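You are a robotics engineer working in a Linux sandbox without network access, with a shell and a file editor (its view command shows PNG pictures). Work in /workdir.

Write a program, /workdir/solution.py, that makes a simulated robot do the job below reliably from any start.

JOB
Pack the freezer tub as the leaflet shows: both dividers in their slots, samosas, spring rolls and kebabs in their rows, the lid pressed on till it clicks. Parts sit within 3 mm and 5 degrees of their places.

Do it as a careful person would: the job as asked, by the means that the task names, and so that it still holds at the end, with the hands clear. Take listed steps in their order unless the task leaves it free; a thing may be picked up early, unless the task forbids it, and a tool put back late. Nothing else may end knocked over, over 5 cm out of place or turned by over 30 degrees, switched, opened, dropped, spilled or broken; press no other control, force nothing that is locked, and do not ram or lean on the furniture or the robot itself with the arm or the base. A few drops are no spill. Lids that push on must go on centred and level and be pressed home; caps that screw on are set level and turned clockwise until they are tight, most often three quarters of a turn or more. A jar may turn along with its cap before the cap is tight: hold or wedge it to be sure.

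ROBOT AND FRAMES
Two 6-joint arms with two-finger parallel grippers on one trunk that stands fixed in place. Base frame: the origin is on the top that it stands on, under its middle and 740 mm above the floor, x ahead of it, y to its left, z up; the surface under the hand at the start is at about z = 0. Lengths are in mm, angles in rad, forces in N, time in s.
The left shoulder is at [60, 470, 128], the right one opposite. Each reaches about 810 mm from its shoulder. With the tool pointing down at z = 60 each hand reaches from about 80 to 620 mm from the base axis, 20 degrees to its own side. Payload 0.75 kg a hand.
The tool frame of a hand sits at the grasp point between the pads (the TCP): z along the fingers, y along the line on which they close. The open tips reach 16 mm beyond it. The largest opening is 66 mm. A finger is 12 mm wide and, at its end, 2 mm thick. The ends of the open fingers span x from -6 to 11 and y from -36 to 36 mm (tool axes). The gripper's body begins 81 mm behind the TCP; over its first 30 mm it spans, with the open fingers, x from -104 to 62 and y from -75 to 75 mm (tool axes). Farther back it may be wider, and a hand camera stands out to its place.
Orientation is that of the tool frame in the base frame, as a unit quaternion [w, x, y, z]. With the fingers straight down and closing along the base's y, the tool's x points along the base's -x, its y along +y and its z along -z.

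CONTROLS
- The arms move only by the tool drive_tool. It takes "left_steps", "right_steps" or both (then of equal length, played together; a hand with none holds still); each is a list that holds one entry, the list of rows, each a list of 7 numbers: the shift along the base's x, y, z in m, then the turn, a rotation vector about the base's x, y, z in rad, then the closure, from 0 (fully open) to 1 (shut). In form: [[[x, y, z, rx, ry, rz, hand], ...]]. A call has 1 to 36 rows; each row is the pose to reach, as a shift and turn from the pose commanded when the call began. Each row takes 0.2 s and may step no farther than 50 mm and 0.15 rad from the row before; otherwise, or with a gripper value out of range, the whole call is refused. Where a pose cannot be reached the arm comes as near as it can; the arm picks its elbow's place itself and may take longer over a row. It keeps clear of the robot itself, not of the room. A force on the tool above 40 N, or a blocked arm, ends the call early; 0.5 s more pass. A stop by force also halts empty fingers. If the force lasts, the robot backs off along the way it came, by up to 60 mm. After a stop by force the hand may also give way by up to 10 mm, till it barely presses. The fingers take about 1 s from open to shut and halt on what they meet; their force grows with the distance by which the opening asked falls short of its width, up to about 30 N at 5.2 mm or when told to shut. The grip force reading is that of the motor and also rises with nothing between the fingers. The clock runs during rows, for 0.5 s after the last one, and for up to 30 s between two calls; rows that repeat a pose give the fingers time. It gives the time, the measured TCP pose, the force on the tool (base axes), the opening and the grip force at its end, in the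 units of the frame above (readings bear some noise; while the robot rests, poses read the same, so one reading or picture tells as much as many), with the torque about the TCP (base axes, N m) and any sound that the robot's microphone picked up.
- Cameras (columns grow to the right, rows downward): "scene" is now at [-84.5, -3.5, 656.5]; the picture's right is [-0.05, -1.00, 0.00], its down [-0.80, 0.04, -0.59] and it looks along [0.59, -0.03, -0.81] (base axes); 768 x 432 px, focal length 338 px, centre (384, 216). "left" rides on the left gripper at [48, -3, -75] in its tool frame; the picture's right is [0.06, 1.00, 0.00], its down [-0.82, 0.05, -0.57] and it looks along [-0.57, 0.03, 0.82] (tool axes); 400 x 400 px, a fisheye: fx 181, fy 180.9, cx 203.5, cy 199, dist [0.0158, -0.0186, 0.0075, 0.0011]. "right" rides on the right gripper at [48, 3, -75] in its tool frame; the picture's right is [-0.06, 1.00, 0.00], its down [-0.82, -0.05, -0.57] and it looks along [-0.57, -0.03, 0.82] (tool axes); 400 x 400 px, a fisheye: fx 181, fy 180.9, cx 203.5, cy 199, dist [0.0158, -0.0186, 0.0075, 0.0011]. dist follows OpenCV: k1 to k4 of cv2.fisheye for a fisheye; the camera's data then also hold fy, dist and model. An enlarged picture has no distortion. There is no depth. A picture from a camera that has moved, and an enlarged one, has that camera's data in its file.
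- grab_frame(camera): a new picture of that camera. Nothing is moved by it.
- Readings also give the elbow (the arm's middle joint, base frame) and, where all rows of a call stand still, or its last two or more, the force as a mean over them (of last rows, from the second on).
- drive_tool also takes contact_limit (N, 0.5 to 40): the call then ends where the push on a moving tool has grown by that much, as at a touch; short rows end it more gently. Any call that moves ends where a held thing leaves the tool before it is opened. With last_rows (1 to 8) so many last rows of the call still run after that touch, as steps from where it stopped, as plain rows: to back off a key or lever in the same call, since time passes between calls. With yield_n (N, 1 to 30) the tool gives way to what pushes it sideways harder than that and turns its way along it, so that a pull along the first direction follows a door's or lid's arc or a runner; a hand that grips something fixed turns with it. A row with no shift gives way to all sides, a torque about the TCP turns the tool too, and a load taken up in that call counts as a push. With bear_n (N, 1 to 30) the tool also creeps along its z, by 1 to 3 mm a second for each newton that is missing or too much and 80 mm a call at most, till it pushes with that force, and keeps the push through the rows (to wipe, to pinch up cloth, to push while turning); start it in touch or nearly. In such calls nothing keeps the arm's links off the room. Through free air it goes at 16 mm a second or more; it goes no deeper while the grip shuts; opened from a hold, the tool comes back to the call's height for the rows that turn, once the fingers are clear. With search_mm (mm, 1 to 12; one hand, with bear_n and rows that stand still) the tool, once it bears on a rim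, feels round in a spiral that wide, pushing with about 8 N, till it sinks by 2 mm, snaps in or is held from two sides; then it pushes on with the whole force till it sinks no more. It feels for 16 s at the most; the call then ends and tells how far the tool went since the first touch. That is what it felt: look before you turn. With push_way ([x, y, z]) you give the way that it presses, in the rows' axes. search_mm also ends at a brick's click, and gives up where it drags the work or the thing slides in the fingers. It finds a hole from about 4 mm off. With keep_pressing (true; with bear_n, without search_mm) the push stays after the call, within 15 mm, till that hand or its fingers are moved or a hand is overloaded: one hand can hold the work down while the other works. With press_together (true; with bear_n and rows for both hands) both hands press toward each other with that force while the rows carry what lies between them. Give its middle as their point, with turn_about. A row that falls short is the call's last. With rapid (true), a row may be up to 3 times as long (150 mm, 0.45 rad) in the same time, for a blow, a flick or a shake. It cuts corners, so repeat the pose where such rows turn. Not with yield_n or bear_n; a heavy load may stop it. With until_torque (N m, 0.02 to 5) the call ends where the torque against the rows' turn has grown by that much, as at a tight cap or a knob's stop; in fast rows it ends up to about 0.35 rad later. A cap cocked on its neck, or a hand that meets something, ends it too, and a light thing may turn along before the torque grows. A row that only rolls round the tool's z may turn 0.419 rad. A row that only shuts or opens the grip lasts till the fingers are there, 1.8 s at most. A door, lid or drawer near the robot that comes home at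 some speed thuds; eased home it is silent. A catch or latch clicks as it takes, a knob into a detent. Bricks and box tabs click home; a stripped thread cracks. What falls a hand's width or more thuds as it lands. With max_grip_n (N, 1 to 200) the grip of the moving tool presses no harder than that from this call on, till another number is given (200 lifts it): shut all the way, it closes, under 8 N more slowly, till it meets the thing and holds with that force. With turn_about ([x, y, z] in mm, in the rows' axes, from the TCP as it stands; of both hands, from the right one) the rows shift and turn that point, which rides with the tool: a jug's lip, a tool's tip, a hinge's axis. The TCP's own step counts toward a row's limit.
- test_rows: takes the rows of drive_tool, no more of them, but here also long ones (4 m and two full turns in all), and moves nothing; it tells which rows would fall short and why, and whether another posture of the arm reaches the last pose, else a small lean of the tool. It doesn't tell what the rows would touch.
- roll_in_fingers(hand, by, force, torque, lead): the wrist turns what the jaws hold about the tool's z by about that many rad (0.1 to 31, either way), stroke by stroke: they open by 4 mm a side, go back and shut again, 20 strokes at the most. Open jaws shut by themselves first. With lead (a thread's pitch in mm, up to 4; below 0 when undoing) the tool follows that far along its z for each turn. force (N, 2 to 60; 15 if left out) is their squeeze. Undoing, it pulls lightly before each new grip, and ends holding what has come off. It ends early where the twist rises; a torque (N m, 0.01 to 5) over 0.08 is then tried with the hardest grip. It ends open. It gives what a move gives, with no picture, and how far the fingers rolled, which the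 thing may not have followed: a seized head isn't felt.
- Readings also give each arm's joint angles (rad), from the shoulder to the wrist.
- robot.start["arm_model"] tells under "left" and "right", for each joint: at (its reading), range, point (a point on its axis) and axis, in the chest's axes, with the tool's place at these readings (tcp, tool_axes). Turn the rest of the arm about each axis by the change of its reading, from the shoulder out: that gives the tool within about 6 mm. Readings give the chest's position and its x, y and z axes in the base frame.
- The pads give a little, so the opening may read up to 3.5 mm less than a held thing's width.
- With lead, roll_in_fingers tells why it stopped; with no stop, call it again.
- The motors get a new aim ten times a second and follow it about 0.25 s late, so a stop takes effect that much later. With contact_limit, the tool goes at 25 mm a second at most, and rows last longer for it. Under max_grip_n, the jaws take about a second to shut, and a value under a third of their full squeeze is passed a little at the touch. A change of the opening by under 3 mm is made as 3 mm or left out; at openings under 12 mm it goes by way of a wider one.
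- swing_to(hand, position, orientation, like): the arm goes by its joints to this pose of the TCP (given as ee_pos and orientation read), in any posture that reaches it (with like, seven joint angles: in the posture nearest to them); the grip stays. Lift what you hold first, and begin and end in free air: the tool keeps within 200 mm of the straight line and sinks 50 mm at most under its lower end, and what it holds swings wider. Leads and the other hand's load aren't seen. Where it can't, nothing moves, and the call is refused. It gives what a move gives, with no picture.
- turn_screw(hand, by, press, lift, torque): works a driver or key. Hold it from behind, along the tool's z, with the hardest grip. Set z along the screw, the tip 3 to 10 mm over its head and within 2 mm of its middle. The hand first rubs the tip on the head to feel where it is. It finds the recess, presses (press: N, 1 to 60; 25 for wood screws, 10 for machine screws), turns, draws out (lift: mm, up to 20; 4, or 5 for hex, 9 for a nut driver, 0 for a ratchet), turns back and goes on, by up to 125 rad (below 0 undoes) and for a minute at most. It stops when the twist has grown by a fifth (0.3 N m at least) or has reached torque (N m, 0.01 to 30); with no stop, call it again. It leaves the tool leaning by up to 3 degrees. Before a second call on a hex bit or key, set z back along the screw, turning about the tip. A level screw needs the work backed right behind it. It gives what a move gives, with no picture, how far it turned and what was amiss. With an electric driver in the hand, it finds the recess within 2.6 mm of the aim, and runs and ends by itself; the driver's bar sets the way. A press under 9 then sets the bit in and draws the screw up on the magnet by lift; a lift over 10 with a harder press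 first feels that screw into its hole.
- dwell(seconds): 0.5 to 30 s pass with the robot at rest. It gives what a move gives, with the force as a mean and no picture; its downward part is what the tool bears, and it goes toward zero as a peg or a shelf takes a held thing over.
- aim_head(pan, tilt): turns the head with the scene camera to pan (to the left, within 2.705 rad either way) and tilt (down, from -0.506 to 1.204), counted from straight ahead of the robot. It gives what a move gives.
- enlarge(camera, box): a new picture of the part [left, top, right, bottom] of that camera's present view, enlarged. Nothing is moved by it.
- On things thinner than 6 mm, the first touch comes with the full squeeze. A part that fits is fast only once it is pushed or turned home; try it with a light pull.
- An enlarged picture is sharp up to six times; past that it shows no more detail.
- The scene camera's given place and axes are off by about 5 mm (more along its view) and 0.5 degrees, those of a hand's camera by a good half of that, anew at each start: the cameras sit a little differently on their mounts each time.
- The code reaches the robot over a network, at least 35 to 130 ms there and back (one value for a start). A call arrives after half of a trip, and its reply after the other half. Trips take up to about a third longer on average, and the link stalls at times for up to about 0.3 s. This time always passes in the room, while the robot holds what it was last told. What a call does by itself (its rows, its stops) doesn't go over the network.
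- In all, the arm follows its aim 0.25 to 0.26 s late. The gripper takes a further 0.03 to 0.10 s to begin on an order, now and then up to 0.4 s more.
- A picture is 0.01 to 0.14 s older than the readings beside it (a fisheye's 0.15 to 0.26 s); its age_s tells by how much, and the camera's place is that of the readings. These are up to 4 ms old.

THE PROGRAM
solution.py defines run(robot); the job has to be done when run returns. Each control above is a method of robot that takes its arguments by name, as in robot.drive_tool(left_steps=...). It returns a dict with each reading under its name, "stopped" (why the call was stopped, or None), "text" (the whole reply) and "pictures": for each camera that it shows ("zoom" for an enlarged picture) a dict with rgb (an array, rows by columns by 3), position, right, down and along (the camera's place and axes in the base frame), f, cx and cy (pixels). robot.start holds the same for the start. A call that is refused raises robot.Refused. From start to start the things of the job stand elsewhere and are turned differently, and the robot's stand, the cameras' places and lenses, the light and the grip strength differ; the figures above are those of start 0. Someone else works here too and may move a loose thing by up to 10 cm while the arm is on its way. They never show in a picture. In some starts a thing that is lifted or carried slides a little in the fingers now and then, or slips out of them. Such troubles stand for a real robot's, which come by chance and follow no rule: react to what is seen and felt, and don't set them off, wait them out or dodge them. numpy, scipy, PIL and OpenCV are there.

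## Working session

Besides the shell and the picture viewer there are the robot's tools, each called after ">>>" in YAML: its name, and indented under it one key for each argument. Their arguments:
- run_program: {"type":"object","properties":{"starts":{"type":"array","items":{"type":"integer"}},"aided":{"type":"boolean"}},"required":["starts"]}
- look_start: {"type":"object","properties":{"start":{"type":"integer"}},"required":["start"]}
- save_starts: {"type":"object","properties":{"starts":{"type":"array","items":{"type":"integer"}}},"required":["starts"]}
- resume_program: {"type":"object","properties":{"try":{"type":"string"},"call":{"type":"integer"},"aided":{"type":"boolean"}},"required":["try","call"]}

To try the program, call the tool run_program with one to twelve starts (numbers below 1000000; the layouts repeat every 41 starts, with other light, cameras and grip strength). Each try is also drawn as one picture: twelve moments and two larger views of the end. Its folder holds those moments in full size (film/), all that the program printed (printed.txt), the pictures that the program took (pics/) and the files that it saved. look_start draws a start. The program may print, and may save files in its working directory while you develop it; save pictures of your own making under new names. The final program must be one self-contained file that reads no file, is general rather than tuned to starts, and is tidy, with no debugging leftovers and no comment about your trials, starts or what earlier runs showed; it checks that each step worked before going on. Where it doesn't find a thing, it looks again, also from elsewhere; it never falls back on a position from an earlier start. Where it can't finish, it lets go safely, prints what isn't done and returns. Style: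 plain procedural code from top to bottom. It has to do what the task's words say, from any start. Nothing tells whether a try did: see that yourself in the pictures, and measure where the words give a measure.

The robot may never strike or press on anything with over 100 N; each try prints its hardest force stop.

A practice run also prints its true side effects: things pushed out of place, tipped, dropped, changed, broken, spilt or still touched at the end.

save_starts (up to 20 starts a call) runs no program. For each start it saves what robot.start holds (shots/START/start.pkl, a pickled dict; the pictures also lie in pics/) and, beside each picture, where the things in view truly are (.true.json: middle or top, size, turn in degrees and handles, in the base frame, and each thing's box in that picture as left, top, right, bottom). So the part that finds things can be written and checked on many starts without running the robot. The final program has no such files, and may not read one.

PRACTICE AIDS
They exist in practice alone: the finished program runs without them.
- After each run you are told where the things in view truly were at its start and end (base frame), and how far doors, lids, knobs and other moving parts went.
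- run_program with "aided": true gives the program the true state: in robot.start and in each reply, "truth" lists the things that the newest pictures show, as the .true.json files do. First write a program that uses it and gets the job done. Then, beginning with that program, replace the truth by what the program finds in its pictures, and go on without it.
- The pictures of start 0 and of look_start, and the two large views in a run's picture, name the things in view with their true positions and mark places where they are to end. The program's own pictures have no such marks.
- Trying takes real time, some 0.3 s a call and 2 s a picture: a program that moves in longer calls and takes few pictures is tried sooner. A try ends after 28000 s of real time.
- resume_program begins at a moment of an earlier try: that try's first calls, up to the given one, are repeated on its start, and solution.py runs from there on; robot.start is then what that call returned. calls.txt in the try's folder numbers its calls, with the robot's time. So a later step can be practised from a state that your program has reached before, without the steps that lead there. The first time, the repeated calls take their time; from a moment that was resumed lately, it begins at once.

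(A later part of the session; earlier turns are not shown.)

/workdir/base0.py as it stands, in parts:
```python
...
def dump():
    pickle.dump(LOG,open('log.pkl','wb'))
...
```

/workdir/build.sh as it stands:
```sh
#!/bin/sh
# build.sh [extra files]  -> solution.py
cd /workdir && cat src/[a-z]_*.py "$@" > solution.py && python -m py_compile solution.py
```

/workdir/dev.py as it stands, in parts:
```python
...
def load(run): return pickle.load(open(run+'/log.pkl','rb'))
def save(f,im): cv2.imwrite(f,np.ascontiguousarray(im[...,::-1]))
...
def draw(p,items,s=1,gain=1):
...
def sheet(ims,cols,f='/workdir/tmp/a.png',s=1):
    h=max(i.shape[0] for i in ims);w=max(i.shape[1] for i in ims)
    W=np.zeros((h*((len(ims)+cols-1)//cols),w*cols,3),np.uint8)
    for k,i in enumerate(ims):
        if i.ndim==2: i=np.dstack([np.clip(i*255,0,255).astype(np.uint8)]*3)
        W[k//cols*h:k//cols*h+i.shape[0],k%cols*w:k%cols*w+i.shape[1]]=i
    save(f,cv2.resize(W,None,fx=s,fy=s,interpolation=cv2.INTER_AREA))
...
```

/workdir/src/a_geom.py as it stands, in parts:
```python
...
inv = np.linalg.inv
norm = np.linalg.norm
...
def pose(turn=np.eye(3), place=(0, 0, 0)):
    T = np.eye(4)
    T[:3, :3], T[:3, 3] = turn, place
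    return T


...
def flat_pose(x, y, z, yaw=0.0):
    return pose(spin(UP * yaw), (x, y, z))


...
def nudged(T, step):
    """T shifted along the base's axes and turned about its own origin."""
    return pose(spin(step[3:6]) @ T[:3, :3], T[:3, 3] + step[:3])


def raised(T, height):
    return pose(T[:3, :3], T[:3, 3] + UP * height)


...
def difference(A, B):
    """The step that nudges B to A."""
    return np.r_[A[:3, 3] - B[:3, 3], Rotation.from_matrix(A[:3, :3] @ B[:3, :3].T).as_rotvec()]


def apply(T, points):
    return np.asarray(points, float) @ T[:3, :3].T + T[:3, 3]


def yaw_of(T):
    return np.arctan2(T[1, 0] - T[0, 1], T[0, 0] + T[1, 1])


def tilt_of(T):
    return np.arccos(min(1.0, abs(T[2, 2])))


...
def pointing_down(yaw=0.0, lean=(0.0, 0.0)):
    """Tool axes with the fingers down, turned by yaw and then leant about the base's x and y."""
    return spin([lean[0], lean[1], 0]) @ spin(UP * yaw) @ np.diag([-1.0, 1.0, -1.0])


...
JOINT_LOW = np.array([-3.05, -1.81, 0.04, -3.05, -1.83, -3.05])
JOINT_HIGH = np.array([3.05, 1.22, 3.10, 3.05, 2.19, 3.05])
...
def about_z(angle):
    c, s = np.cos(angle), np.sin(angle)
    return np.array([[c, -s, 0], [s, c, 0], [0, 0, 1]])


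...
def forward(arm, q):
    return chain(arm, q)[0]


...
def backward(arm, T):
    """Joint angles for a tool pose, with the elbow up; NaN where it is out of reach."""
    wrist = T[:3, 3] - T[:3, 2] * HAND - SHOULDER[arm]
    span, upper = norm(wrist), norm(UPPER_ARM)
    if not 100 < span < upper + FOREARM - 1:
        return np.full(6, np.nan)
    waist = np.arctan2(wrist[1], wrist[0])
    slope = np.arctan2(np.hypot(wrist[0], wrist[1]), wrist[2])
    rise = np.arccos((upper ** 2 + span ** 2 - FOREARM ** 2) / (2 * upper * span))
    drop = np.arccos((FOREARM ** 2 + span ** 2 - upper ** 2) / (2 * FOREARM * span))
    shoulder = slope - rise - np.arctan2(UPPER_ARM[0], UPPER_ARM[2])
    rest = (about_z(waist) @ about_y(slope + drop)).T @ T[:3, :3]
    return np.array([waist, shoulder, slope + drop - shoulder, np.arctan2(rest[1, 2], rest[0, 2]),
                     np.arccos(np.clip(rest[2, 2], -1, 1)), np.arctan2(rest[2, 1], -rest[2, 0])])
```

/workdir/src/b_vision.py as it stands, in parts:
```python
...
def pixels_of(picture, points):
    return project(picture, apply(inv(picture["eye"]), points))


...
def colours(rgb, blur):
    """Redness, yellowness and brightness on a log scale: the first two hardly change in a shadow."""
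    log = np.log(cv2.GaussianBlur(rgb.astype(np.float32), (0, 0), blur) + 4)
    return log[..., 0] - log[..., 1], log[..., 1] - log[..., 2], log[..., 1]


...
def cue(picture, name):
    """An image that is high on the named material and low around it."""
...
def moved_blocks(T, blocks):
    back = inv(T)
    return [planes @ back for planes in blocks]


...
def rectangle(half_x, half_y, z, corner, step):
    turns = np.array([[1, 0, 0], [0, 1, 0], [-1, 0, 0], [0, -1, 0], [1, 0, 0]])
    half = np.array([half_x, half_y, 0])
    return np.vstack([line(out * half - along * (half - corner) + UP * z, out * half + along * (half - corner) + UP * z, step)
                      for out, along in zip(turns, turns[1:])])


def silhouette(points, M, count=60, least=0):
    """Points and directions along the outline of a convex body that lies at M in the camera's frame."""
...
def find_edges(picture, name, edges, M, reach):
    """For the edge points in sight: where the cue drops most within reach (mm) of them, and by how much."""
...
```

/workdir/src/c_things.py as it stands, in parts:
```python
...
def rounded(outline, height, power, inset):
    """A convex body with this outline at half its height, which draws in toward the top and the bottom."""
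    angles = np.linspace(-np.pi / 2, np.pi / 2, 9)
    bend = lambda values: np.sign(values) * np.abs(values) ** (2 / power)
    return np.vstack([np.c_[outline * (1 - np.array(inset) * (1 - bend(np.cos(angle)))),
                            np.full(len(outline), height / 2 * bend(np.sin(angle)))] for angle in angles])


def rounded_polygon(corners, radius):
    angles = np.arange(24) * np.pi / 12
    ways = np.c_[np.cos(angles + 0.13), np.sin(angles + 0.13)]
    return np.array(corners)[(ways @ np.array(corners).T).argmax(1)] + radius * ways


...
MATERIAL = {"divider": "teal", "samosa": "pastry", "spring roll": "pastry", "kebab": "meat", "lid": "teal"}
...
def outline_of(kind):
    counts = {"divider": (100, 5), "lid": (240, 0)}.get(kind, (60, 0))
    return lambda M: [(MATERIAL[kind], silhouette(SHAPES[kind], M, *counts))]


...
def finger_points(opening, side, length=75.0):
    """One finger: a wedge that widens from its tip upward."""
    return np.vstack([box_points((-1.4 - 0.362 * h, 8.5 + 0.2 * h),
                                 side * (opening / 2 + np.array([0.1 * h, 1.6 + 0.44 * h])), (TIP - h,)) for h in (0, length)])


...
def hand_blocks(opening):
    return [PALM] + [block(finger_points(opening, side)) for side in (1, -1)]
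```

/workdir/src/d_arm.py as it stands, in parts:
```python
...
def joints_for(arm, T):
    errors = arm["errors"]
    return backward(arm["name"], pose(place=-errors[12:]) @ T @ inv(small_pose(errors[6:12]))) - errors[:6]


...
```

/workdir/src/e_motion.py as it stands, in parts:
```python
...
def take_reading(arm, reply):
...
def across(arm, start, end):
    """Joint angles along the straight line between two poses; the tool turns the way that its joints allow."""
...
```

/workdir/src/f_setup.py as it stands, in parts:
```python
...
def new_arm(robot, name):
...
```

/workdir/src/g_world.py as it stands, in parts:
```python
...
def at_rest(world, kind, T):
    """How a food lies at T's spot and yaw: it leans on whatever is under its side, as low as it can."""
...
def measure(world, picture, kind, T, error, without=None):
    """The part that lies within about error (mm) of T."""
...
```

View /workdir/tmp/a.png

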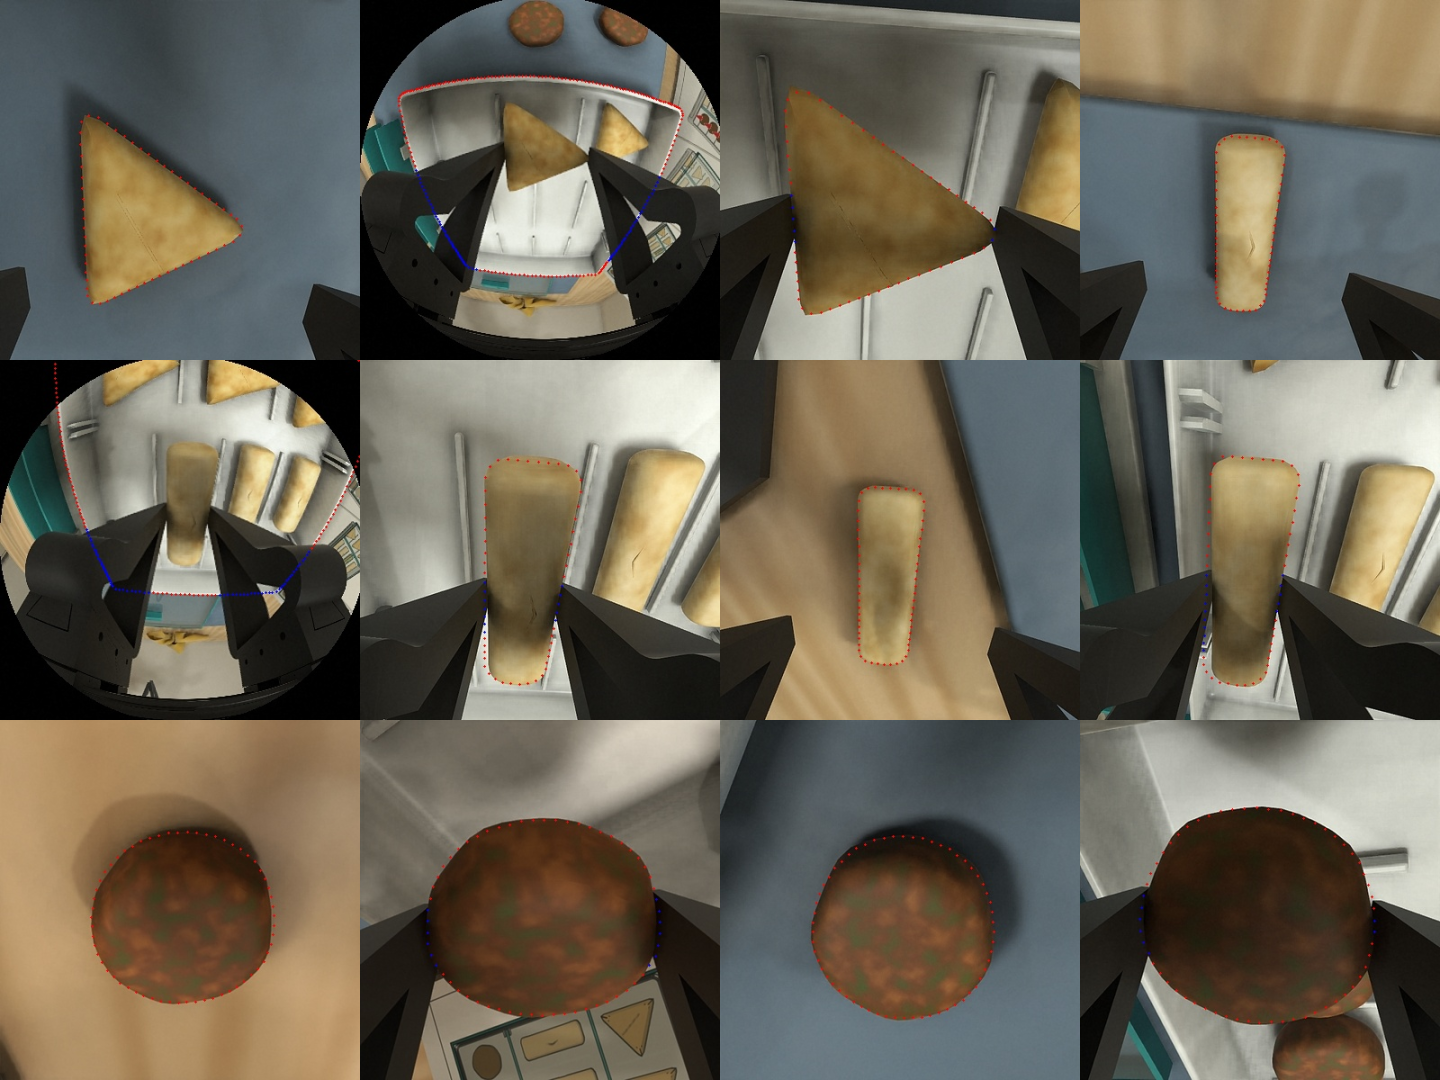

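```bash
cd /workdir && cat >> dev.py <<'EOF'
class Rec:
    """pictures and readings of a run, by call index"""
    def __init__(s,r):
        s.r=r;s.L=load(r);fs=sorted(f for f in glob.glob(r+'/pics/*.png') if '/000_' not in f)
        fs.sort(key=lambda f:int(f.split('/')[-1].split('_')[0]))
        s.files=dict(zip([i for i,l in enumerate(s.L) if i and l[2].get('pictures')],fs))
        s.states=sorted(glob.glob(r+'/state*.pkl'))
        s.notes=[(int(l[:4]),l[4:].strip()) for l in open(r+'/notes.txt') if l[:4].strip().isdigit()]
    def state(s,i):
        c=[f for f in s.states if int(f[-8:-4])<=i] or s.states[:1]
        return pickle.load(open(c[-1],'rb'))
    def arm(s,i,name):
        a=[a for a in s.state(i)[0] if a['name']==name][0]
        take_reading(a,[l[2] for l in s.L[:i+1] if name+'_joint angles' in l[2]][-1]);return a
    def pic(s,i):
        n,k,r=s.L[i];p=dict(next(iter(r['pictures'].values())),rgb=cv2.imread(s.files[i])[...,::-1].copy())
        if k['camera']=='scene':
            sc=s.state(i)[1]['scene'];return dict(p,eye=sc['eye'],cast=sc['cast'],range=750,blocks=[])
        a=s.arm(i,k['camera'])
        return dict(p,eye=a['tool']@a['mount'],cast=a['cast'],range=110,q=a['q'],opening=a['opening'],blocks=moved_blocks(a['tool'],hand_blocks(a['opening'])),arm=a)
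    def calls(s,word): return [i for i,t in s.notes if t.startswith(word)]
EOF
python - <<'EOF'
from dev import *
R=Rec('runs/016_start2');R8=Rec('runs/016_start8')
ims=[]
for r,i in ((R,212),(R,236),(R,120),(R8,R8.calls('held')[5])):
    p=r.pic(i);a,b,l=colours(p['rgb'],1.0);a=a-p['cast'][0];b=b-p['cast'][1]
    ims+=[p['rgb'],cue(p,'pastry'),(b-2*a)*2+.3,(a+b+.6)]
sheet(ims,4,s=.8)
EOF
```

```text
(no output)
```

View /workdir/tmp/a.png

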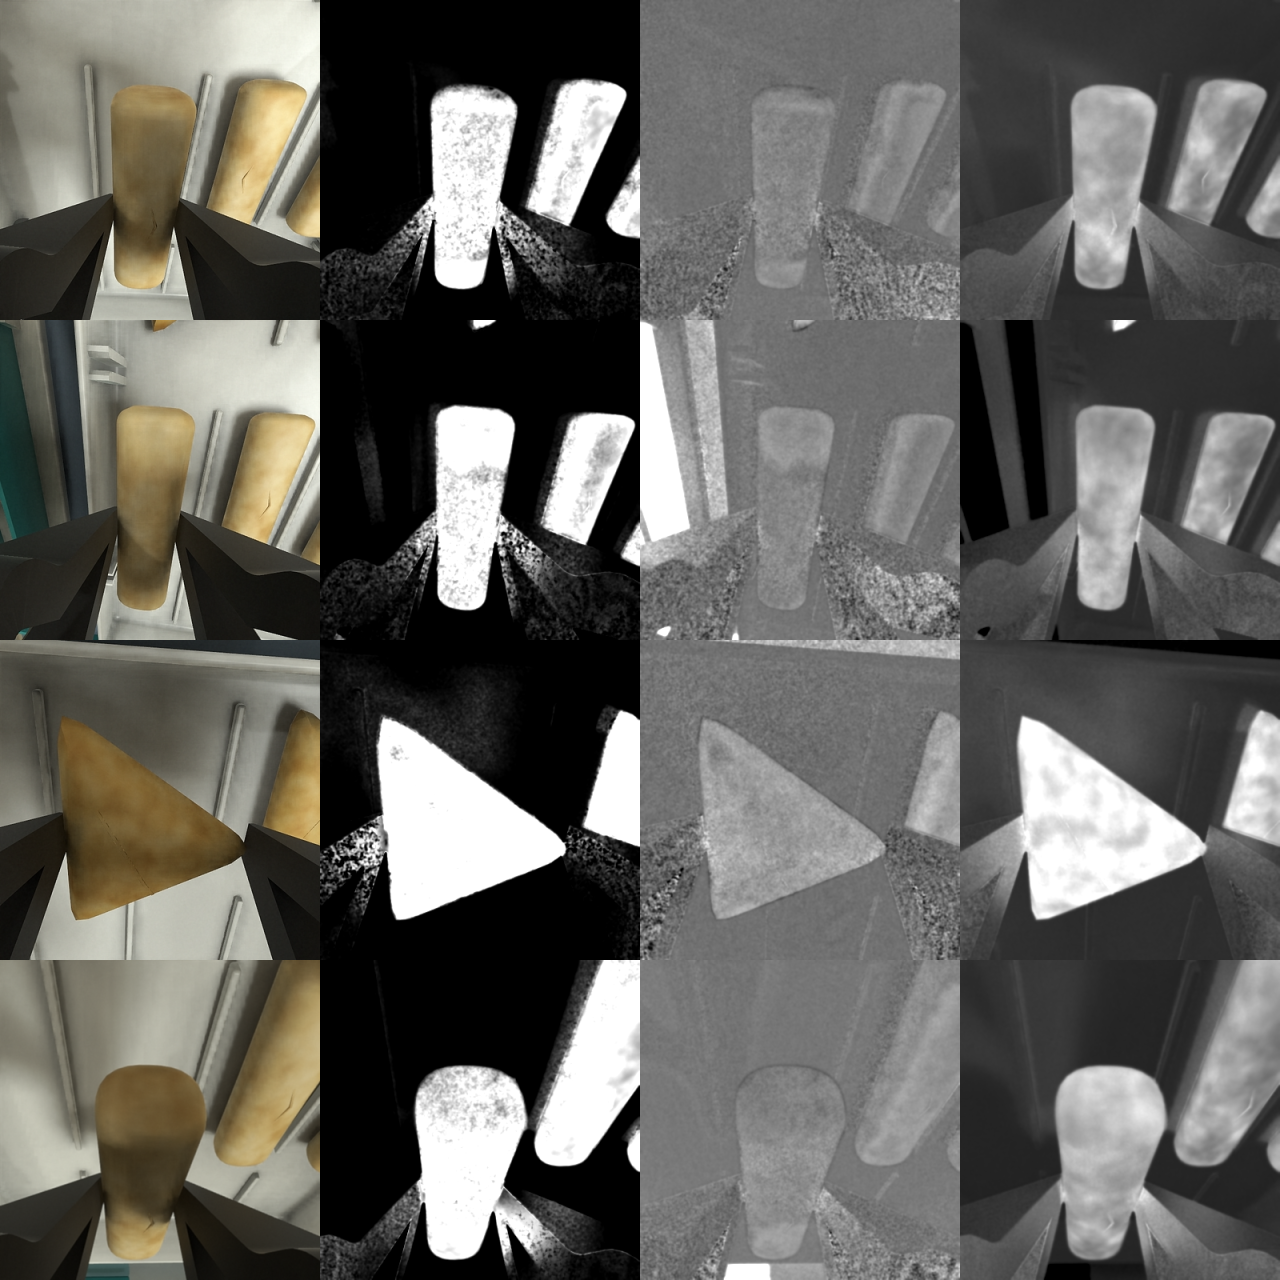

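```bash
cd /workdir && grep -v '=' runs/016_start8/notes.txt | grep -E 'held|from|gripped' | cut -c1-130 | head -48; grep -E 'held' runs/016_start0/notes.txt | cut -c1-100; python - <<'EOF'
from dev import *
R=Rec('runs/016_start2');R8=Rec('runs/016_start8')
ims=[cv2.imread(f)[...,::-1] for f in sorted(glob.glob('runs/016_start8/v*held.jpg'))[3:9]]
ims=[cv2.imread(f)[...,::-1] for f in sorted(glob.glob('runs/016_start2/v*held.jpg'))[3:5]]+ims
sheet(ims,4,s=1)
EOF
```

```text
  64 samosa [72.  91.1] left from [574.6 221.7  10.6] cost 7.38 drop 8 lean 24.33 
  71   gripped 49.6 of 51.46 miss [ 0.1 -0.  -0.4 -0.  -0.1 -0. ] 5.2 [ 0.3  0.3 -0.7]
  75   held 0.92 [-0.1  1.   0.9  1.3 -0.6 -0.2] 49.6
  89 samosa [ 0.  91.1] left from [394.2 189.1  22.5] cost 1.49 drop 1 lean 8.0 
  95   gripped 50.0 of 51.54 miss [ 0.1 -0.  -0.3  0.2  0.1 -0.1] 4.9 [ 0.8 -1.9  0.2]
  99   held 0.96 [-1.4 -0.1  3.2 -0.4 -1.8 -0.3] 50.0
 110 samosa [-72.   91.1] left from [229.1 206.9  22.6] cost 0.21 drop 1 lean 0.0 
 115   gripped 50.0 of 51.54 miss [ 0.3 -0.5 -0.5 -0.2 -0.2  0. ] 5.3 [ 0.  -0.1  0.2]
 119   held 0.98 [-1.3 -0.2  3.5  0.2 -1.9 -0.2] 50.0
 130 spring roll [81.  -3.5] right from [118.3  59.2  11.4] cost 2.62 drop 1 lean 11.31 
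 135   gripped 22.2 of 26.87 miss [ 0.  -0.  -0.7 -0.   0.  -0.1] 2.0 [-0.1  0.3  0. ]
 140   held 0.68 [-0.5  1.3  4.7 -0.7 -9.1 -2.2] 22.9
 150 spring roll [27.  -3.5] left from [520.2 303.3  23.6] cost 4.96 drop 1 lean 32.98 
 157   gripped 22.9 of 27.11 miss [ 0.2 -0.7 -0.2 -0.4  0.1 -0.2] 5.8 [-0.7  1.   0.5]
 161   held 0.82 [-2.8  0.2  8.8  0.2 -4.8 -0.9] 22.9
 175 spring roll [-27.   -3.5] left from [398.1 279.3  23.3] cost 3.39 drop 1 lean 32.25 
 183   gripped 24.4 of 27.01 miss [-0.   1.2 -1.  -0.1 -0.1  0.2] 3.0 [ 0.  -0.1  0.6]
 187   held 0.89 [-1.1  0.3  4.6  0.  -3.9  0.3] 24.4
 197 spring roll [-81.   -3.5] left from [181.  308.9  19.8] cost 1.92 drop 2 lean 0.0 aside
 203   gripped 24.1 of 26.8 miss [ 0.8  0.4  0.4  0.  -0.1  0. ] 2.7 [-0.2 -2.  -0.5]
 206   held 0.87 [-0.2  0.   2.5 -0.7 -6.6  1.7] 24.1
 220 spring roll [-81.   -3.5] right from [136.4   1.8  11.5] cost 1.77 drop 1 lean 8.0 
 227   gripped 22.9 of 26.8 miss [-0.1  0.9  0.2  0.3  0.3  0. ] 5.2 [-0.1  0.1 -0.1]
 231   held 0.75 [-1.1  0.1 10.3 -0.8 -5.6 -1.4] 22.9
 242 kebab [ 81.  -94.8] right from [198.   93.8  20.8] cost 1.45 drop 1 lean 16.0 
 251   gripped 38.9 of 40.85 miss [ 0.4  0.1 -0.3  0.2 -0.1 -0.2] 4.3 [-0.2  0.1  0.8]
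 255   held 0.98 [-0.8 -0.3  1.8 -0.  -0.4 -0.4] 38.9
 265 kebab [ 27.  -94.8] right from [390.1  90.5  20.7] cost 2.06 drop 1 lean 24.0 
 273   gripped 38.9 of 40.85 miss [-0.4  0.6  1.8  0.  -0.1  0.3] 5.2 [0.1 0.6 0.6]
 277   held 0.87 [-0.2  0.2  0.3  0.7 -2.3 -1. ] 38.9
 291 kebab [-27.  -94.8] right from [470.4  90.4  20.7] cost 4.78 drop 1 lean 32.0 
 298   gripped 39.2 of 40.85 miss [ 0.5 -0.1 -0.4 -0.  -0.   0.1] 3.9 [0.7 1.7 1. ]
 302   held 0.81 [ 0.1  0.2 -0.5  0.4 -1.5 -0.7] 39.2
 315 kebab [-81.  -94.8] right from [158.2 209.9   9.4] cost 5.72 drop 1 lean 32.25 
 322   gripped 38.1 of 40.83 miss [ 0.2 -0.9 -3.1 -0.1 -0.  -0. ] 3.7 [ 0.1 -4.   1.3]
 327   held 0.91 [-0.5  0.5  1.8  0.2  0.   0.4] 38.1
  73   held 1.0 [-0.6  0.6  2.3  0.2  0.3 -0.5] 50.5
 201   held 0.77 [-0.3 -0.1  4.6 -0.2 -7.2 -1.3] 24.8
 296   held 0.87 [-0.8 -0.4  5.3  0.7 -6.1  1.6] 24.8
 320   held 0.9 [-0.5 -0.5  1.2  0.1 -1.8  0.4] 39.2
 343   held 0.85 [-1.2  0.3  1.5  0.3 -2.5 -0.7] 39.2
 368   held 0.91 [ 0.1  0.2  0.8 -0.  -1.8 -0.3] 38.9
 390   held 0.8 [-0.5 -0.5  0.9 -0.  -0.9  0. ] 38.6
```

View /workdir/tmp/a.png

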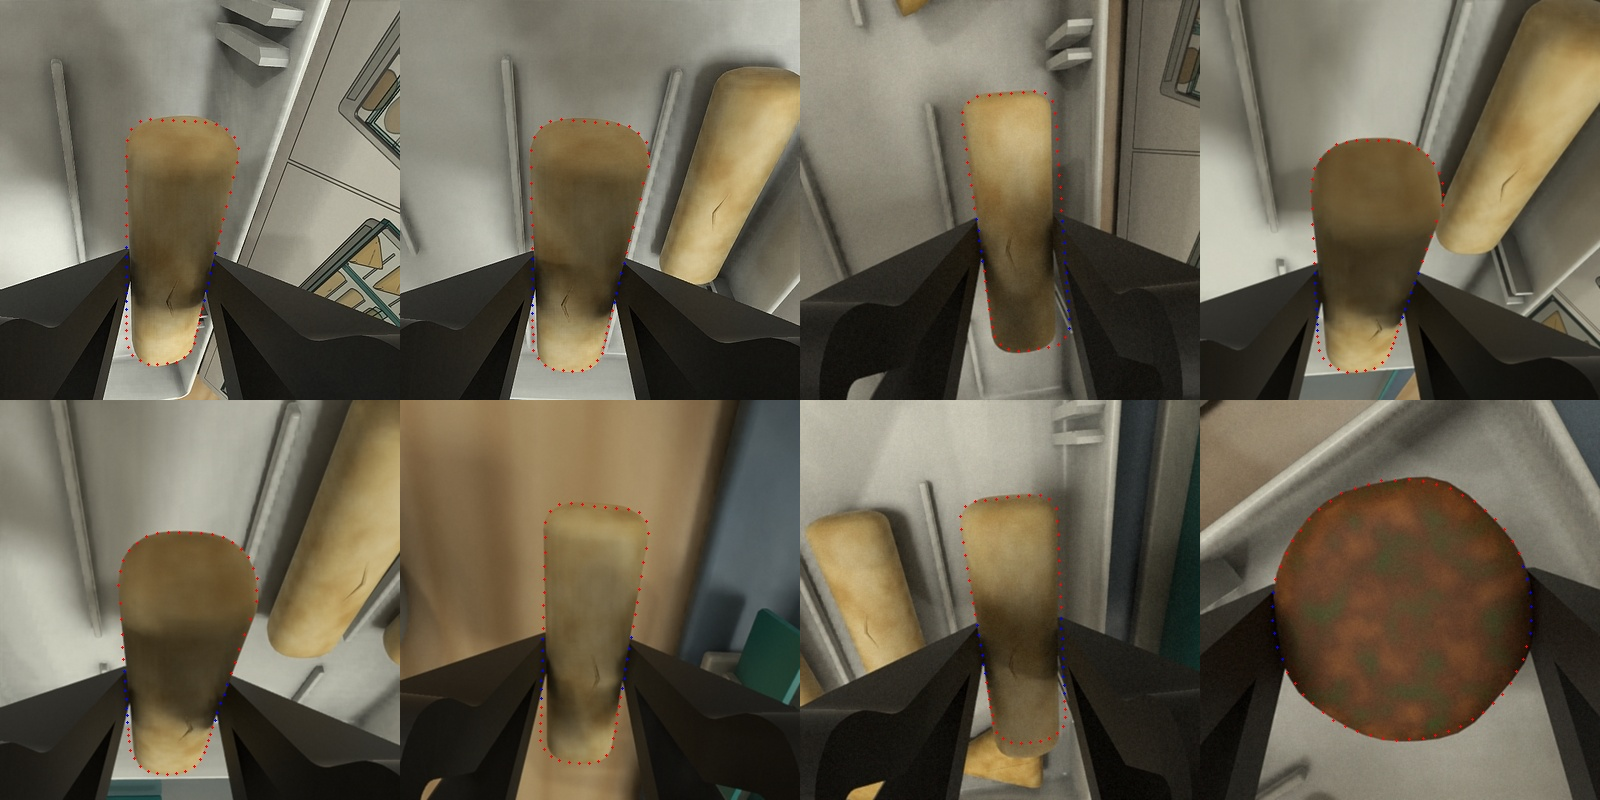

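```bash
cd /workdir && grep -h -A12 'spring roll' shots/0/pics/000_scene.true.json | tr -d ' \n' | cut -c1-500; echo; cat > t26.py <<'EOF'
from dev import *
import re
def episodes(run):
    R=Rec(run);out=[];cur=None
    for i,t in R.notes:
        m=re.match(r'(samosa|spring roll|kebab) \[.*?\] (left|right) from \[(.*?)\]',t)
        if m: cur=dict(kind=m[1],arm=m[2],xyz=np.array(m[3].split(),float),i=i,R=R)
        for w in ('seen','gripped','held','release','tub'):
            if t.startswith(w) and cur: cur[w]=i
        if t.startswith('held'): out.append(cur)
    return out
E=[]
for run in ('runs/016_start2','runs/016_start8','runs/016_start0'):
    for e in episodes(run):
        R=e['R'];arms,world=R.state(e['i']);kind=e['kind']
        part=min(world['parts'],key=lambda p:norm(p['T'][:3,3]-e['xyz']))
        if tilt_of(part['T'])>.1: continue
        p=R.pic(e['seen']);T=measure(world,p,kind,part['T'],9,part)['T']
        T=flat_pose(*T[:2,3],at_rest(world,kind,T)[2,3],yaw_of(T))
        g=R.arm(e['gripped'],e['arm'])['tool'];h=R.pic(e['held'])
        E.append(dict(kind=kind,T=T,seen=p,held=h,grip=g,opening=h['opening'],run=run))
for e in E:
    for k in('seen','held'): e[k]={a:b for a,b in e[k].items() if a not in('pastry','meat')};e[k]['tool']=e[k].pop('arm')['tool']
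pickle.dump(E,open('tmp/E.pkl','wb'));print(len(E))
EOF
python t26.py
cat > t27.py <<'EOF'
from dev import *
E=pickle.load(open('tmp/E.pkl','rb'))
def roll2(length=39,width=13,height=11.5,taper=0.05,round_=4,power=2.2,endin=.3):
    a=np.arange(20)*np.pi/10;b=lambda v:np.sign(v)*np.abs(v)**(2/power)
    ring=np.c_[width*b(np.cos(a)),height*b(np.sin(a))]
    st=[(0,1),(.5*length,1-taper/4),(length-round_,1-taper),(length-.3*round_,(1-taper)*(1-.3*endin)),(length,(1-taper)*(1-endin))]
    return np.vstack([np.c_[np.full(20,s*x),ring*k] for x,k in st for s in(1,-1)])
def sam2(reach=29.6,radius=3.6,power=1.64,inset=.32,height=21):
    return rounded(rounded_polygon([reach * about_z(k * 2 * np.pi / 3)[:2, 0] for k in range(3)], radius), height, power, inset)
def keb2(radius=20.6,power=3.1,inset=.58,height=18): return rounded(rounded_polygon([(0, 0)], radius), height, power, inset)
M={'spring roll':(roll2,[39,13,11.5,.05,4,2.2,.3],[2,2,1,.1,3,.5,.2]),'samosa':(sam2,[29.6,3.6,1.64,.32,21],[2,2,.5,.2,.5]),'kebab':(keb2,[20.6,3.1,.58,18],[1,1,.2,.5])}
for kind in sys.argv[1:]:
    f,p0,ps=M[kind];p0=np.array(p0,float);ps=np.array(ps);es=[e for e in E if e['kind']==kind]
    def poses(e,v):
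        T=nudged(e['T'],np.r_[3*v[0:2],1.2*v[2],0,0,.03*v[3]])
        H=inv(e['grip'])@T;H=nudged(H,np.r_[.7*v[4],2*v[5],.7*v[6],.02*v[7],.01*v[8],.04*v[9]])
        return [(e['seen'],T),(e['held'],e['held']['tool']@H)]
    x=np.zeros(len(p0)+10*len(es))
    for reach in (4,2.5,2):
        P=f(*(p0+ps*x[:len(p0)]));obs=[]
        for k,e in enumerate(es):
            o=[]
            for p,T in poses(e,x[len(p0)+10*k:][:10]):
                Mx=inv(p['eye'])@T;fe=find_edges(p,MATERIAL[kind],silhouette(P,Mx,60),Mx,reach);o.append(fe[fe[:,8]>.25])
            obs.append(o)
        def res(x,split=False):
            P=f(*(p0+ps*x[:len(p0)]));r=[]
            for k,e in enumerate(es):
                for (p,T),o in zip(poses(e,x[len(p0)+10*k:][:10]),obs[k]):
                    px=pixels_of(p,apply(T,P));eq=ConvexHull(px).equations
                    r.append((o[:,3:5]@eq[:,:2].T+eq[:,2]).max(1)/(p['f']/norm((T-p['eye'])[:3,3])))
            return r if split else np.concatenate([x]+[1.2*q for q in r])
        S=np.zeros((len(res(x)),len(x)),bool);S[:len(x)]=np.eye(len(x));n=len(x)
        for k,o in enumerate(obs):
            m=sum(map(len,o));S[n:n+m,:len(p0)]=1;S[n:n+m,len(p0)+10*k:len(p0)+10*k+10]=1;n+=m
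        x=least_squares(res,x,loss='soft_l1',jac_sparsity=S,max_nfev=12,diff_step=None).x
    print(kind,p0+ps*x[:len(p0)])
    r=res(x,True)
    for k,e in enumerate(es): print(e['run'][-2:],e['opening'],'rms',np.std(r[2*k]).round(2),np.std(r[2*k+1]).round(2),'mean',r[2*k].mean().round(2),r[2*k+1].mean().round(2),x[len(p0)+10*k:][:10].round(1))
EOF
time python t27.py 'spring roll' samosa kebab
```

```text
{"time_s":0.0,"things":[{"name":"freezertub","centre":[402.0,-8.0,33.0],"size":[270.0,226.0,42.0],"yaw":-90.0,"tilt":0,"foot_top_z":[12.0,54.0],"box":[313,165,441,256]},{"name":"tealdivider","centre":[245.0,-8.0,38.0],"size":[219.0,3.0,36.0],"yaw":-90.0,"tilt":0,"foot_top_z":[20.0,56.0],"box":[324,259,432,274]},{"name":"tealdivider","centre":[205.0,-8.0,38.0],"size":[219.0,3.0,36.0],"yaw":-90.0,"tilt":0,"foot_top_z":[20.0,56.0],"box":[323,277,435,292]},{"name":"samosa","centre":[146.0,318.0,11.0

29
spring roll [39.11 13.08 11.94 -0.01  4.1   2.33  0.31]
t2 23.9 rms 0.36 0.56 mean 0.05 -0.29 [-0.1  0.3 -0.4  0.1  0.2 -0.   5.  -0.9 -2.7 -0.6]
t2 24.3 rms 0.23 0.34 mean 0.07 -0.17 [ 0.  -0.1 -0.7  0.1  0.   0.2  0.9 -0.4 -1.8  0.1]
t2 24.4 rms 0.51 0.46 mean 0.21 -0.23 [ 0.  -0.2 -1.1 -0.   0.6  0.4  4.  -0.6 -0.6  0.1]
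t2 23.8 rms 0.23 0.63 mean 0.1 -0.4 [-0.  -0.  -1.8 -0.  -0.5  0.4  1.6  0.9 -0.9  0.1]
t8 22.9 rms 0.39 0.76 mean 0.23 -0.58 [ 0.   0.1  0.  -0.  -1.1  0.3  4.5 -0.5 -2.6 -0.6]
t8 22.9 rms 0.39 0.54 mean 0.19 -0.27 [ 0.3  0.2 -0.2 -0.  -2.5  0.7  9.5 -0.2 -2.6 -0.9]
t8 24.4 rms 0.36 0.34 mean 0.2 -0.17 [ 0.3 -0.2  0.3 -0.  -0.5 -0.2  2.6 -0.  -1.4 -0.3]
t8 22.9 rms 0.43 0.62 mean 0.23 -0.29 [-0.   0.2 -0.7  0.  -1.4 -0.2 11.2 -0.5 -0.4 -0.1]
t0 24.8 rms 0.74 0.5 mean 0.33 -0.24 [ 0.1  0.2 -0.1  0.  -0.3  0.2  3.  -0.2 -3.  -0.1]
t0 24.8 rms 0.35 0.42 mean 0.3 -0.3 [-0.  -0.1  0.5  0.1 -1.  -0.3  3.6  0.5 -0.3  0.1]
samosa [29.86  3.96  1.59  0.46 21.03]
t2 49.7 rms 0.26 0.27 mean 0.02 -0.06 [ 0.3 -0.1 -0.   0.1 -0.3 -0.1  0.2 -0.2 -0.2 -0.2]
t2 50.6 rms 0.3 0.3 mean 0.09 -0.13 [ 0.1 -0.4 -0.7 -0.  -0.6  0.   1.6 -0.5  0.2  0.3]
t2 49.6 rms 0.26 0.34 mean 0.02 -0.08 [ 0.3 -0.2 -0.2 -0.  -0.4  0.3  0.3  0.2 -0.2  0.2]
t8 49.6 rms 0.38 0.39 mean -0.0 -0.0 [-0.6 -0.1 -0.   0.3  0.7  0.4  0.3  0.5 -0.1 -0.2]
t8 50.0 rms 0.3 0.34 mean 0.09 -0.09 [ 0.4 -0.   0.3 -0.  -0.5 -0.   0.5  0.4 -0.4  0.1]
t8 50.0 rms 0.31 0.34 mean 0.03 -0.06 [ 0.4  0.   0.3  0.  -0.5  0.3 -0.   0.1 -0.3  0.1]
t0 50.5 rms 0.27 0.24 mean -0.01 -0.01 [ 0.1 -0.3  0.   0.1 -0.   0.2 -0.   0.1 -0.1 -0.2]
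kebab [20.66  2.73  0.36 18.01]
t2 38.9 rms 0.31 0.22 mean 0.04 -0.11 [ 0.   0.5 -1.1  0.1 -0.9 -0.   0.9 -0.2  0.3  0.1]
t2 38.7 rms 0.28 0.42 mean 0.03 -0.04 [ 0.1 -0.  -0.6 -0.   0.6 -0.1  1.1  0.   0.1  0.2]
t2 38.9 rms 0.29 0.16 mean -0.05 0.02 [ 0.2  0.2 -0.   0.1 -0.2  0.3 -0.3  0.2 -0.1 -0.3]
t2 38.9 rms 0.43 0.31 mean -0.06 -0.0 [ 0.2  0.1 -0.2  0.   0.2 -0.3  0.  -0.  -0.1 -0. ]
t8 38.9 rms 0.38 0.33 mean 0.09 -0.09 [-0.   0.   0.3  0.1 -0.5 -0.1  0.6 -0.   0.  -0. ]
t8 38.9 rms 0.31 0.31 mean -0.0 -0.02 [ 0.1  0.1  0.1 -0.2 -0.5 -0.2 -0.2  0.3 -0.1 -0.3]
t8 39.2 rms 0.39 0.33 mean -0.09 0.05 [ 0.2  0.3 -0.  -0.2 -0.2  0.4 -0.4  0.3 -0.2 -0.3]
t8 38.1 rms 0.43 0.34 mean 0.14 -0.09 [ 0.1  0.1  1.4  0.1 -0.2  0.   0.8  0.1 -0.  -0.1]
t0 39.2 rms 0.39 0.53 mean 0.05 -0.13 [ 0.1 -0.  -0.3  0.2 -0.3  0.   0.7 -0.  -0.  -0.2]
t0 39.2 rms 0.32 0.28 mean 0.02 -0.04 [ 0.5  0.1  0.3 -0.  -1.   0.  -0.1  0.2 -0.  -0.2]
t0 38.9 rms 0.22 0.27 mean 0.04 -0.0 [ 0.3  0.1  1.  -0.1  0.2 -0.   0.1  0.1 -0.1  0.1]
t0 38.6 rms 0.25 0.31 mean 0.02 -0.0 [ 0.2  0.1  0.4  0.2 -0.5 -0.1 -0.1 -0.1 -0.1 -0.1]
real	0m4.731s
user	0m4.795s
sys	0m0.116s
```

```bash
cd /workdir && python - <<'EOF'
from dev import *
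import json
for s in (0,2,8): print([o['size'] for o in json.load(open('shots/%d/pics/000_scene.true.json'%s))['things'] if o['name']=='spring roll'])
E=[e for e in pickle.load(open('tmp/E.pkl','rb')) if e['kind']=='spring roll']
ims=[]
for k in (1,7,5):
    e=E[k];h=e['held'];H=inv(e['grip'])@e['T'];H[1,3]=0
    fo=lambda M:[('dark',silhouette(finger_points(0,1,45),M,120))]
    h2=dict(h,blocks=[])
    ims.append(draw(h2,[(outline_of('spring roll'),h['tool']@H)]+[(fo,h['tool']@pose(np.diag([1.,s,1]),(0,s*h['opening']/2,0))) for s in(1,-1)],2,1.5)[150:790,140:660])
sheet(ims,3)
L=load('runs/016_start8')
for i in range(224,240):
    r=L[i][2];print(i,L[i][0],r.get('right_gripper_width'),r.get('right_grasp_force'),r.get('right_ee_pos'),[(o['centre'],o['yaw'],o['tilt']) for o in r.get('truth',[]) if o['name']=='spring roll' and (o['centre'][0]<200 or o['centre'][2]>40)])
EOF
```

```text
[[78.0, 27.0, 23.0], [78.0, 27.0, 23.0], [78.0, 27.0, 23.0], [78.0, 27.0, 23.0]]
[[78.0, 27.0, 23.0], [78.0, 27.0, 23.0], [78.0, 27.0, 23.0], [78.0, 27.0, 23.0]]
[[78.0, 27.0, 23.0], [78.0, 27.0, 23.0], [78.0, 27.0, 23.0], [78.0, 27.0, 23.0]]
224 drive_tool 35.9 0.0 [134.6, 2.3, 25.3] [([131.0, 0.0, 12.0], -89.0, 0)]
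225 drive_tool 35.9 0.0 [133.4, 2.6, 24.1] [([131.0, 0.0, 12.0], -89.0, 0)]
226 drive_tool 35.9 0.0 [133.2, 1.0, 24.2] [([131.0, 0.0, 12.0], -89.0, 0)]
227 drive_tool 22.9 5.2 [133.5, 1.0, 24.2] [([131.0, 0.0, 12.0], -89.0, 1)]
228 drive_tool 22.9 4.8 [134.0, 1.6, 67.6] [([132.0, 0.0, 55.0], -89.0, 1)]
229 drive_tool 22.9 5.1 [323.5, -109.2, 85.8] [([322.0, -111.0, 74.0], -91.0, 1)]
230 grab_frame None None None [([322.0, -111.0, 74.0], -91.0, 1)]
231 enlarge None None None [([322.0, -111.0, 74.0], -91.0, 1)]
232 drive_tool 22.9 5.2 [323.5, -111.1, 54.6] [([322.0, -113.0, 43.0], -91.0, 2)]
233 drive_tool 22.9 5.0 [322.7, -111.8, 53.1] [([321.0, -114.0, 41.0], -91.0, 2)]
234 drive_tool 22.9 4.7 [323.3, -111.7, 53.9] [([322.0, -113.0, 42.0], -91.0, 2)]
235 drive_tool 30.0 0.1 [323.5, -111.7, 54.0] []
236 drive_tool 30.0 0.0 [331.0, -111.0, 109.4] []
237 drive_tool 30.0 0.0 [291.3, -560.4, 200.9] []
238 drive_tool 65.9 0.0 [291.5, -560.5, 200.9] []
239 swing_to 65.9 0.1 [291.5, -560.6, 200.9] []
```

View /workdir/tmp/a.png

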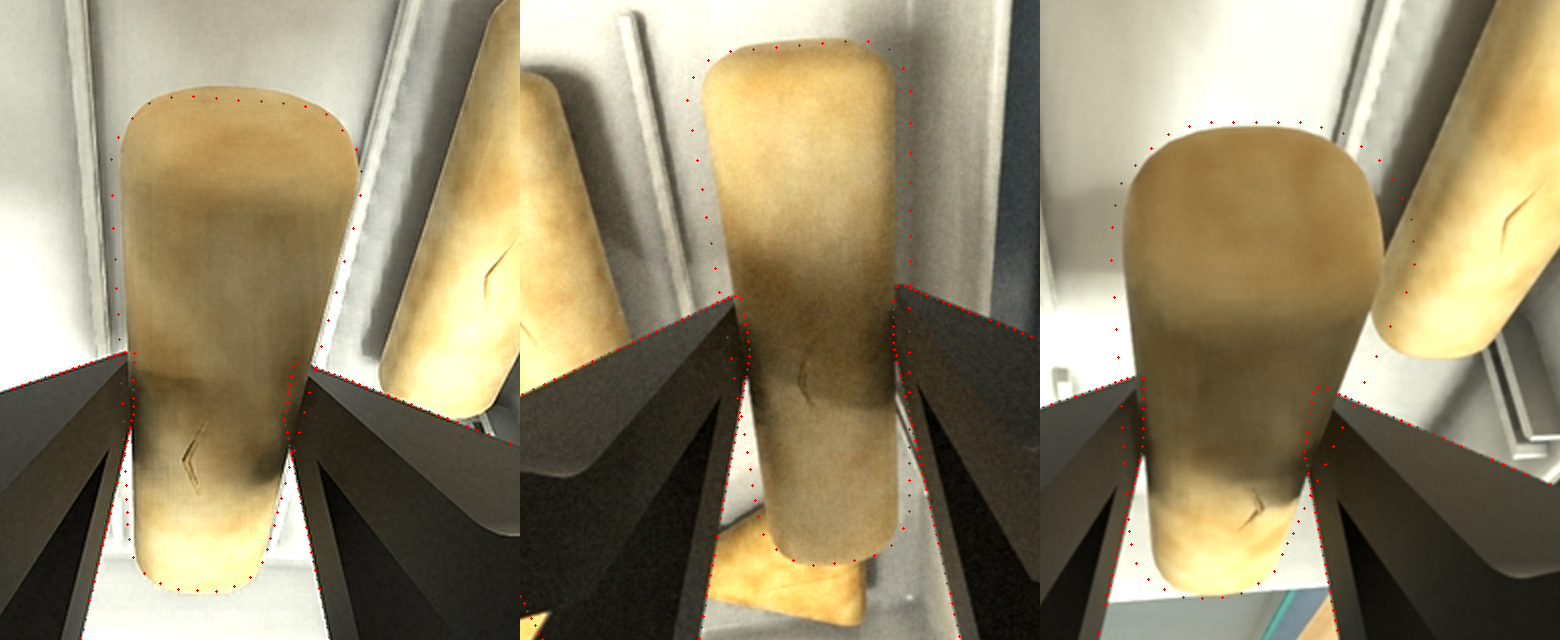

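```bash
cd /workdir && python - <<'EOF'
from dev import *
L=load('runs/016_start0')
print([o for o in L[-1][2]['truth'] if o['name']=='spring roll'][:4])
EOF
cat > x8.py <<'EOF'
def run(robot):
    arm=new_arm(robot,'left');rng=np.random.default_rng(0);out=[]
    for k in range(500):
        while True:
            p=np.array([rng.uniform(90,230),rng.uniform(-100,440),rng.choice([18,22,34,60])])
            if norm(p[:2]-[60,470])>135 and (norm(p[:2]-[60,470])<240 or (p[0]<160 and abs(p[1])<110)):
                T=pose(pointing_down(rng.uniform(-np.pi,np.pi),rng.normal(0,.2,2)*(rng.random()<.6)),p)
                q=joints_for(arm,T)
                if ((q>JOINT_LOW+.15)&(q<JOINT_HIGH-.15)).all() and q[4]>.4: break
        path=across(arm,arm['tool'],raised(T,120))
        rows=[forward('left',q_) for q_ in path[2::3] if np.isfinite(q_).all()]+[raised(T,60),T]
        steps=[[*(difference(c,arm['command'])*[1e-3,1e-3,1e-3,1,1,1]).tolist(),0.0] for c in rows]
        try: t=robot.test_rows(left_steps=[steps])['text']
        except robot.Refused as e: t='refused '+str(e)
        out.append((T,len(rows),t))
        if k<3: print(len(rows),t[:400])
    pickle.dump(out,open('rows.pkl','wb'))
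EOF
./build.sh cmp.py x8.py tap.py
```

```text
[{'name': 'spring roll', 'centre': [432.0, 379.0, 24.0], 'size': [78.0, 27.0, 23.0], 'yaw': -86.0, 'tilt': 0, 'foot_top_z': [12.0, 35.0]}, {'name': 'spring roll', 'centre': [399.0, 335.0, 24.0], 'size': [78.0, 27.0, 23.0], 'yaw': -86.0, 'tilt': 0, 'foot_top_z': [12.0, 35.0]}, {'name': 'spring roll', 'centre': [483.0, -13.0, 28.0], 'size': [78.0, 27.0, 23.0], 'yaw': -93.0, 'tilt': 0, 'foot_top_z': [16.0, 39.0]}, {'name': 'spring roll', 'centre': [320.0, -9.0, 28.0], 'size': [78.0, 27.0, 23.0], 'yaw': -89.0, 'tilt': 0, 'foot_top_z': [16.0, 39.0]}]
```

>>> run_program:
  starts: [0]
  aided: true

```text
start 0: the program ran to its end; ended at 54 s after 503 calls; force stops 0; side effects: none; picture: runs/017_start0/film.png
truly, at the start (base frame, mm): freezer tub middle [402.0, -8.0, 33.0], turned -90.0 degrees; teal divider middle [245.0, -8.0, 38.0], turned -90.0 degrees; teal divider middle [205.0, -8.0, 38.0], turned -90.0 degrees; samosa middle [146.0, 318.0, 11.0], turned -133.0 degrees; samosa middle [397.0, 280.0, 23.0], turned -31.0 degrees; samosa middle [534.0, 360.0, 14.0], turned 36.0 degrees; spring roll middle [435.0, 380.0, 24.0], turned -87.0 degrees; spring roll middle [355.0, 393.0, 24.0], turned -88.0 degrees; spring roll middle [153.0, 148.0, 12.0], turned -115.0 degrees; spring roll middle [306.0, 267.0, 24.0], turned -93.0 degrees; kebab middle [465.0, 187.0, 21.0], turned -90.0 degrees; kebab middle [385.0, 187.0, 21.0], turned -20.0 degrees; kebab middle [155.0, 63.0, 9.0], turned 179.0 degrees; kebab middle [237.0, 274.0, 21.0], turned -31.0 degrees; clear lid middle [378.0, -304.0, 27.0], turned 0.0 degrees; yellow napkin middle [386.0, -594.0, 18.0], its own corners [[355.0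, -617.0, 1.0], [272.0, -558.0, 13.0], [461.0, -622.0, 18.0], [483.0, -660.0, 1.0]], 20% lying open
truly, at the end (base frame, mm): freezer tub middle [402.0, -8.0, 33.0], turned -90.0 degrees; teal divider middle [245.0, -8.0, 38.0], turned -90.0 degrees; teal divider middle [205.0, -8.0, 38.0], turned -90.0 degrees; samosa middle [146.0, 318.0, 11.0], turned -133.0 degrees; samosa middle [397.0, 280.0, 23.0], turned -31.0 degrees; samosa middle [534.0, 360.0, 14.0], turned 36.0 degrees; spring roll middle [435.0, 380.0, 24.0], turned -87.0 degrees; spring roll middle [355.0, 393.0, 24.0], turned -88.0 degrees; spring roll middle [153.0, 148.0, 12.0], turned -115.0 degrees; spring roll middle [306.0, 267.0, 24.0], turned -93.0 degrees; kebab middle [465.0, 187.0, 21.0], turned -90.0 degrees; kebab middle [385.0, 187.0, 21.0], turned -20.0 degrees; kebab middle [155.0, 63.0, 9.0], turned 179.0 degrees; kebab middle [237.0, 274.0, 21.0], turned -31.0 degrees; clear lid middle [378.0, -304.0, 27.0], turned 0.0 degrees; yellow napkin middle [386.0, -594.0, 18.0], its own corners [[355.0, -617.0, 1.0], [272.0, -558.0, 13.0], [461.0, -622.0, 18.0], [483.0, -660.0, 1.0]], 20% lying open
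10 every row is in reach
2 every row is in reach
7 left hand would fall short: row 7 (row 7: the arm would meet the robot's body; short by 49.0 mm and 0.0 rad; no clear posture reaches the last pose from here; it does with the tool turned by [0.105, 0.244, 0.035] rad about the base axes)
calls 504 pics 2 cpu 3
```

```bash
cd /workdir && cat > t28.py <<'EOF'
from dev import *
import re,collections
D=pickle.load(open('runs/017_start0/rows.pkl','rb'))
print(collections.Counter(re.sub(r'[-\d.]+','#',t.split('(')[-1].split(';')[0])[:80] for T,n,t in D))
bad=np.array(['meet' in t for T,n,t in D]);ok=np.array(['every row' in t for T,n,t in D])
Ts=np.array([T for T,n,t in D]);sh=norm(Ts[:,:2,3]-[60,470],axis=1)<245
print('shoulder',(bad&sh).sum(),(ok&sh).sum(),'mast',(bad&~sh).sum(),(ok&~sh).sum())
im=np.full((700,1400,3),255,np.uint8)
for T,b,o in zip(Ts,bad,ok):
    if not(b or o):continue
    s=norm(T[:2,3]-[60,470])<245
    P=apply(inv(T),np.array([60,470,100.]) if s else np.array([0,0,100.]))
    cv2.circle(im,(int(350+700*(not s)+P[0]*1.3),int(350-P[1]*1.3)),5 if T[2,3]<40 else 3,(255,0,0) if b else (0,160,0),-1 if tilt_of(T)<.05 else 1)
for c in(350,1050):
    cv2.rectangle(im,(c-135,350-97),(c+81,350+97),(0,0,0))
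    for r in(150,200): cv2.circle(im,(c,350),int(r*1.3),(200,200,200))
save('tmp/a.png',im)
EOF
python t28.py
```

```text
Counter({'every row is in reach': 316, "row #: the arm would meet the robot's body": 96, '# is at the shoulder)': 88})
shoulder 84 166 mast 12 150
```

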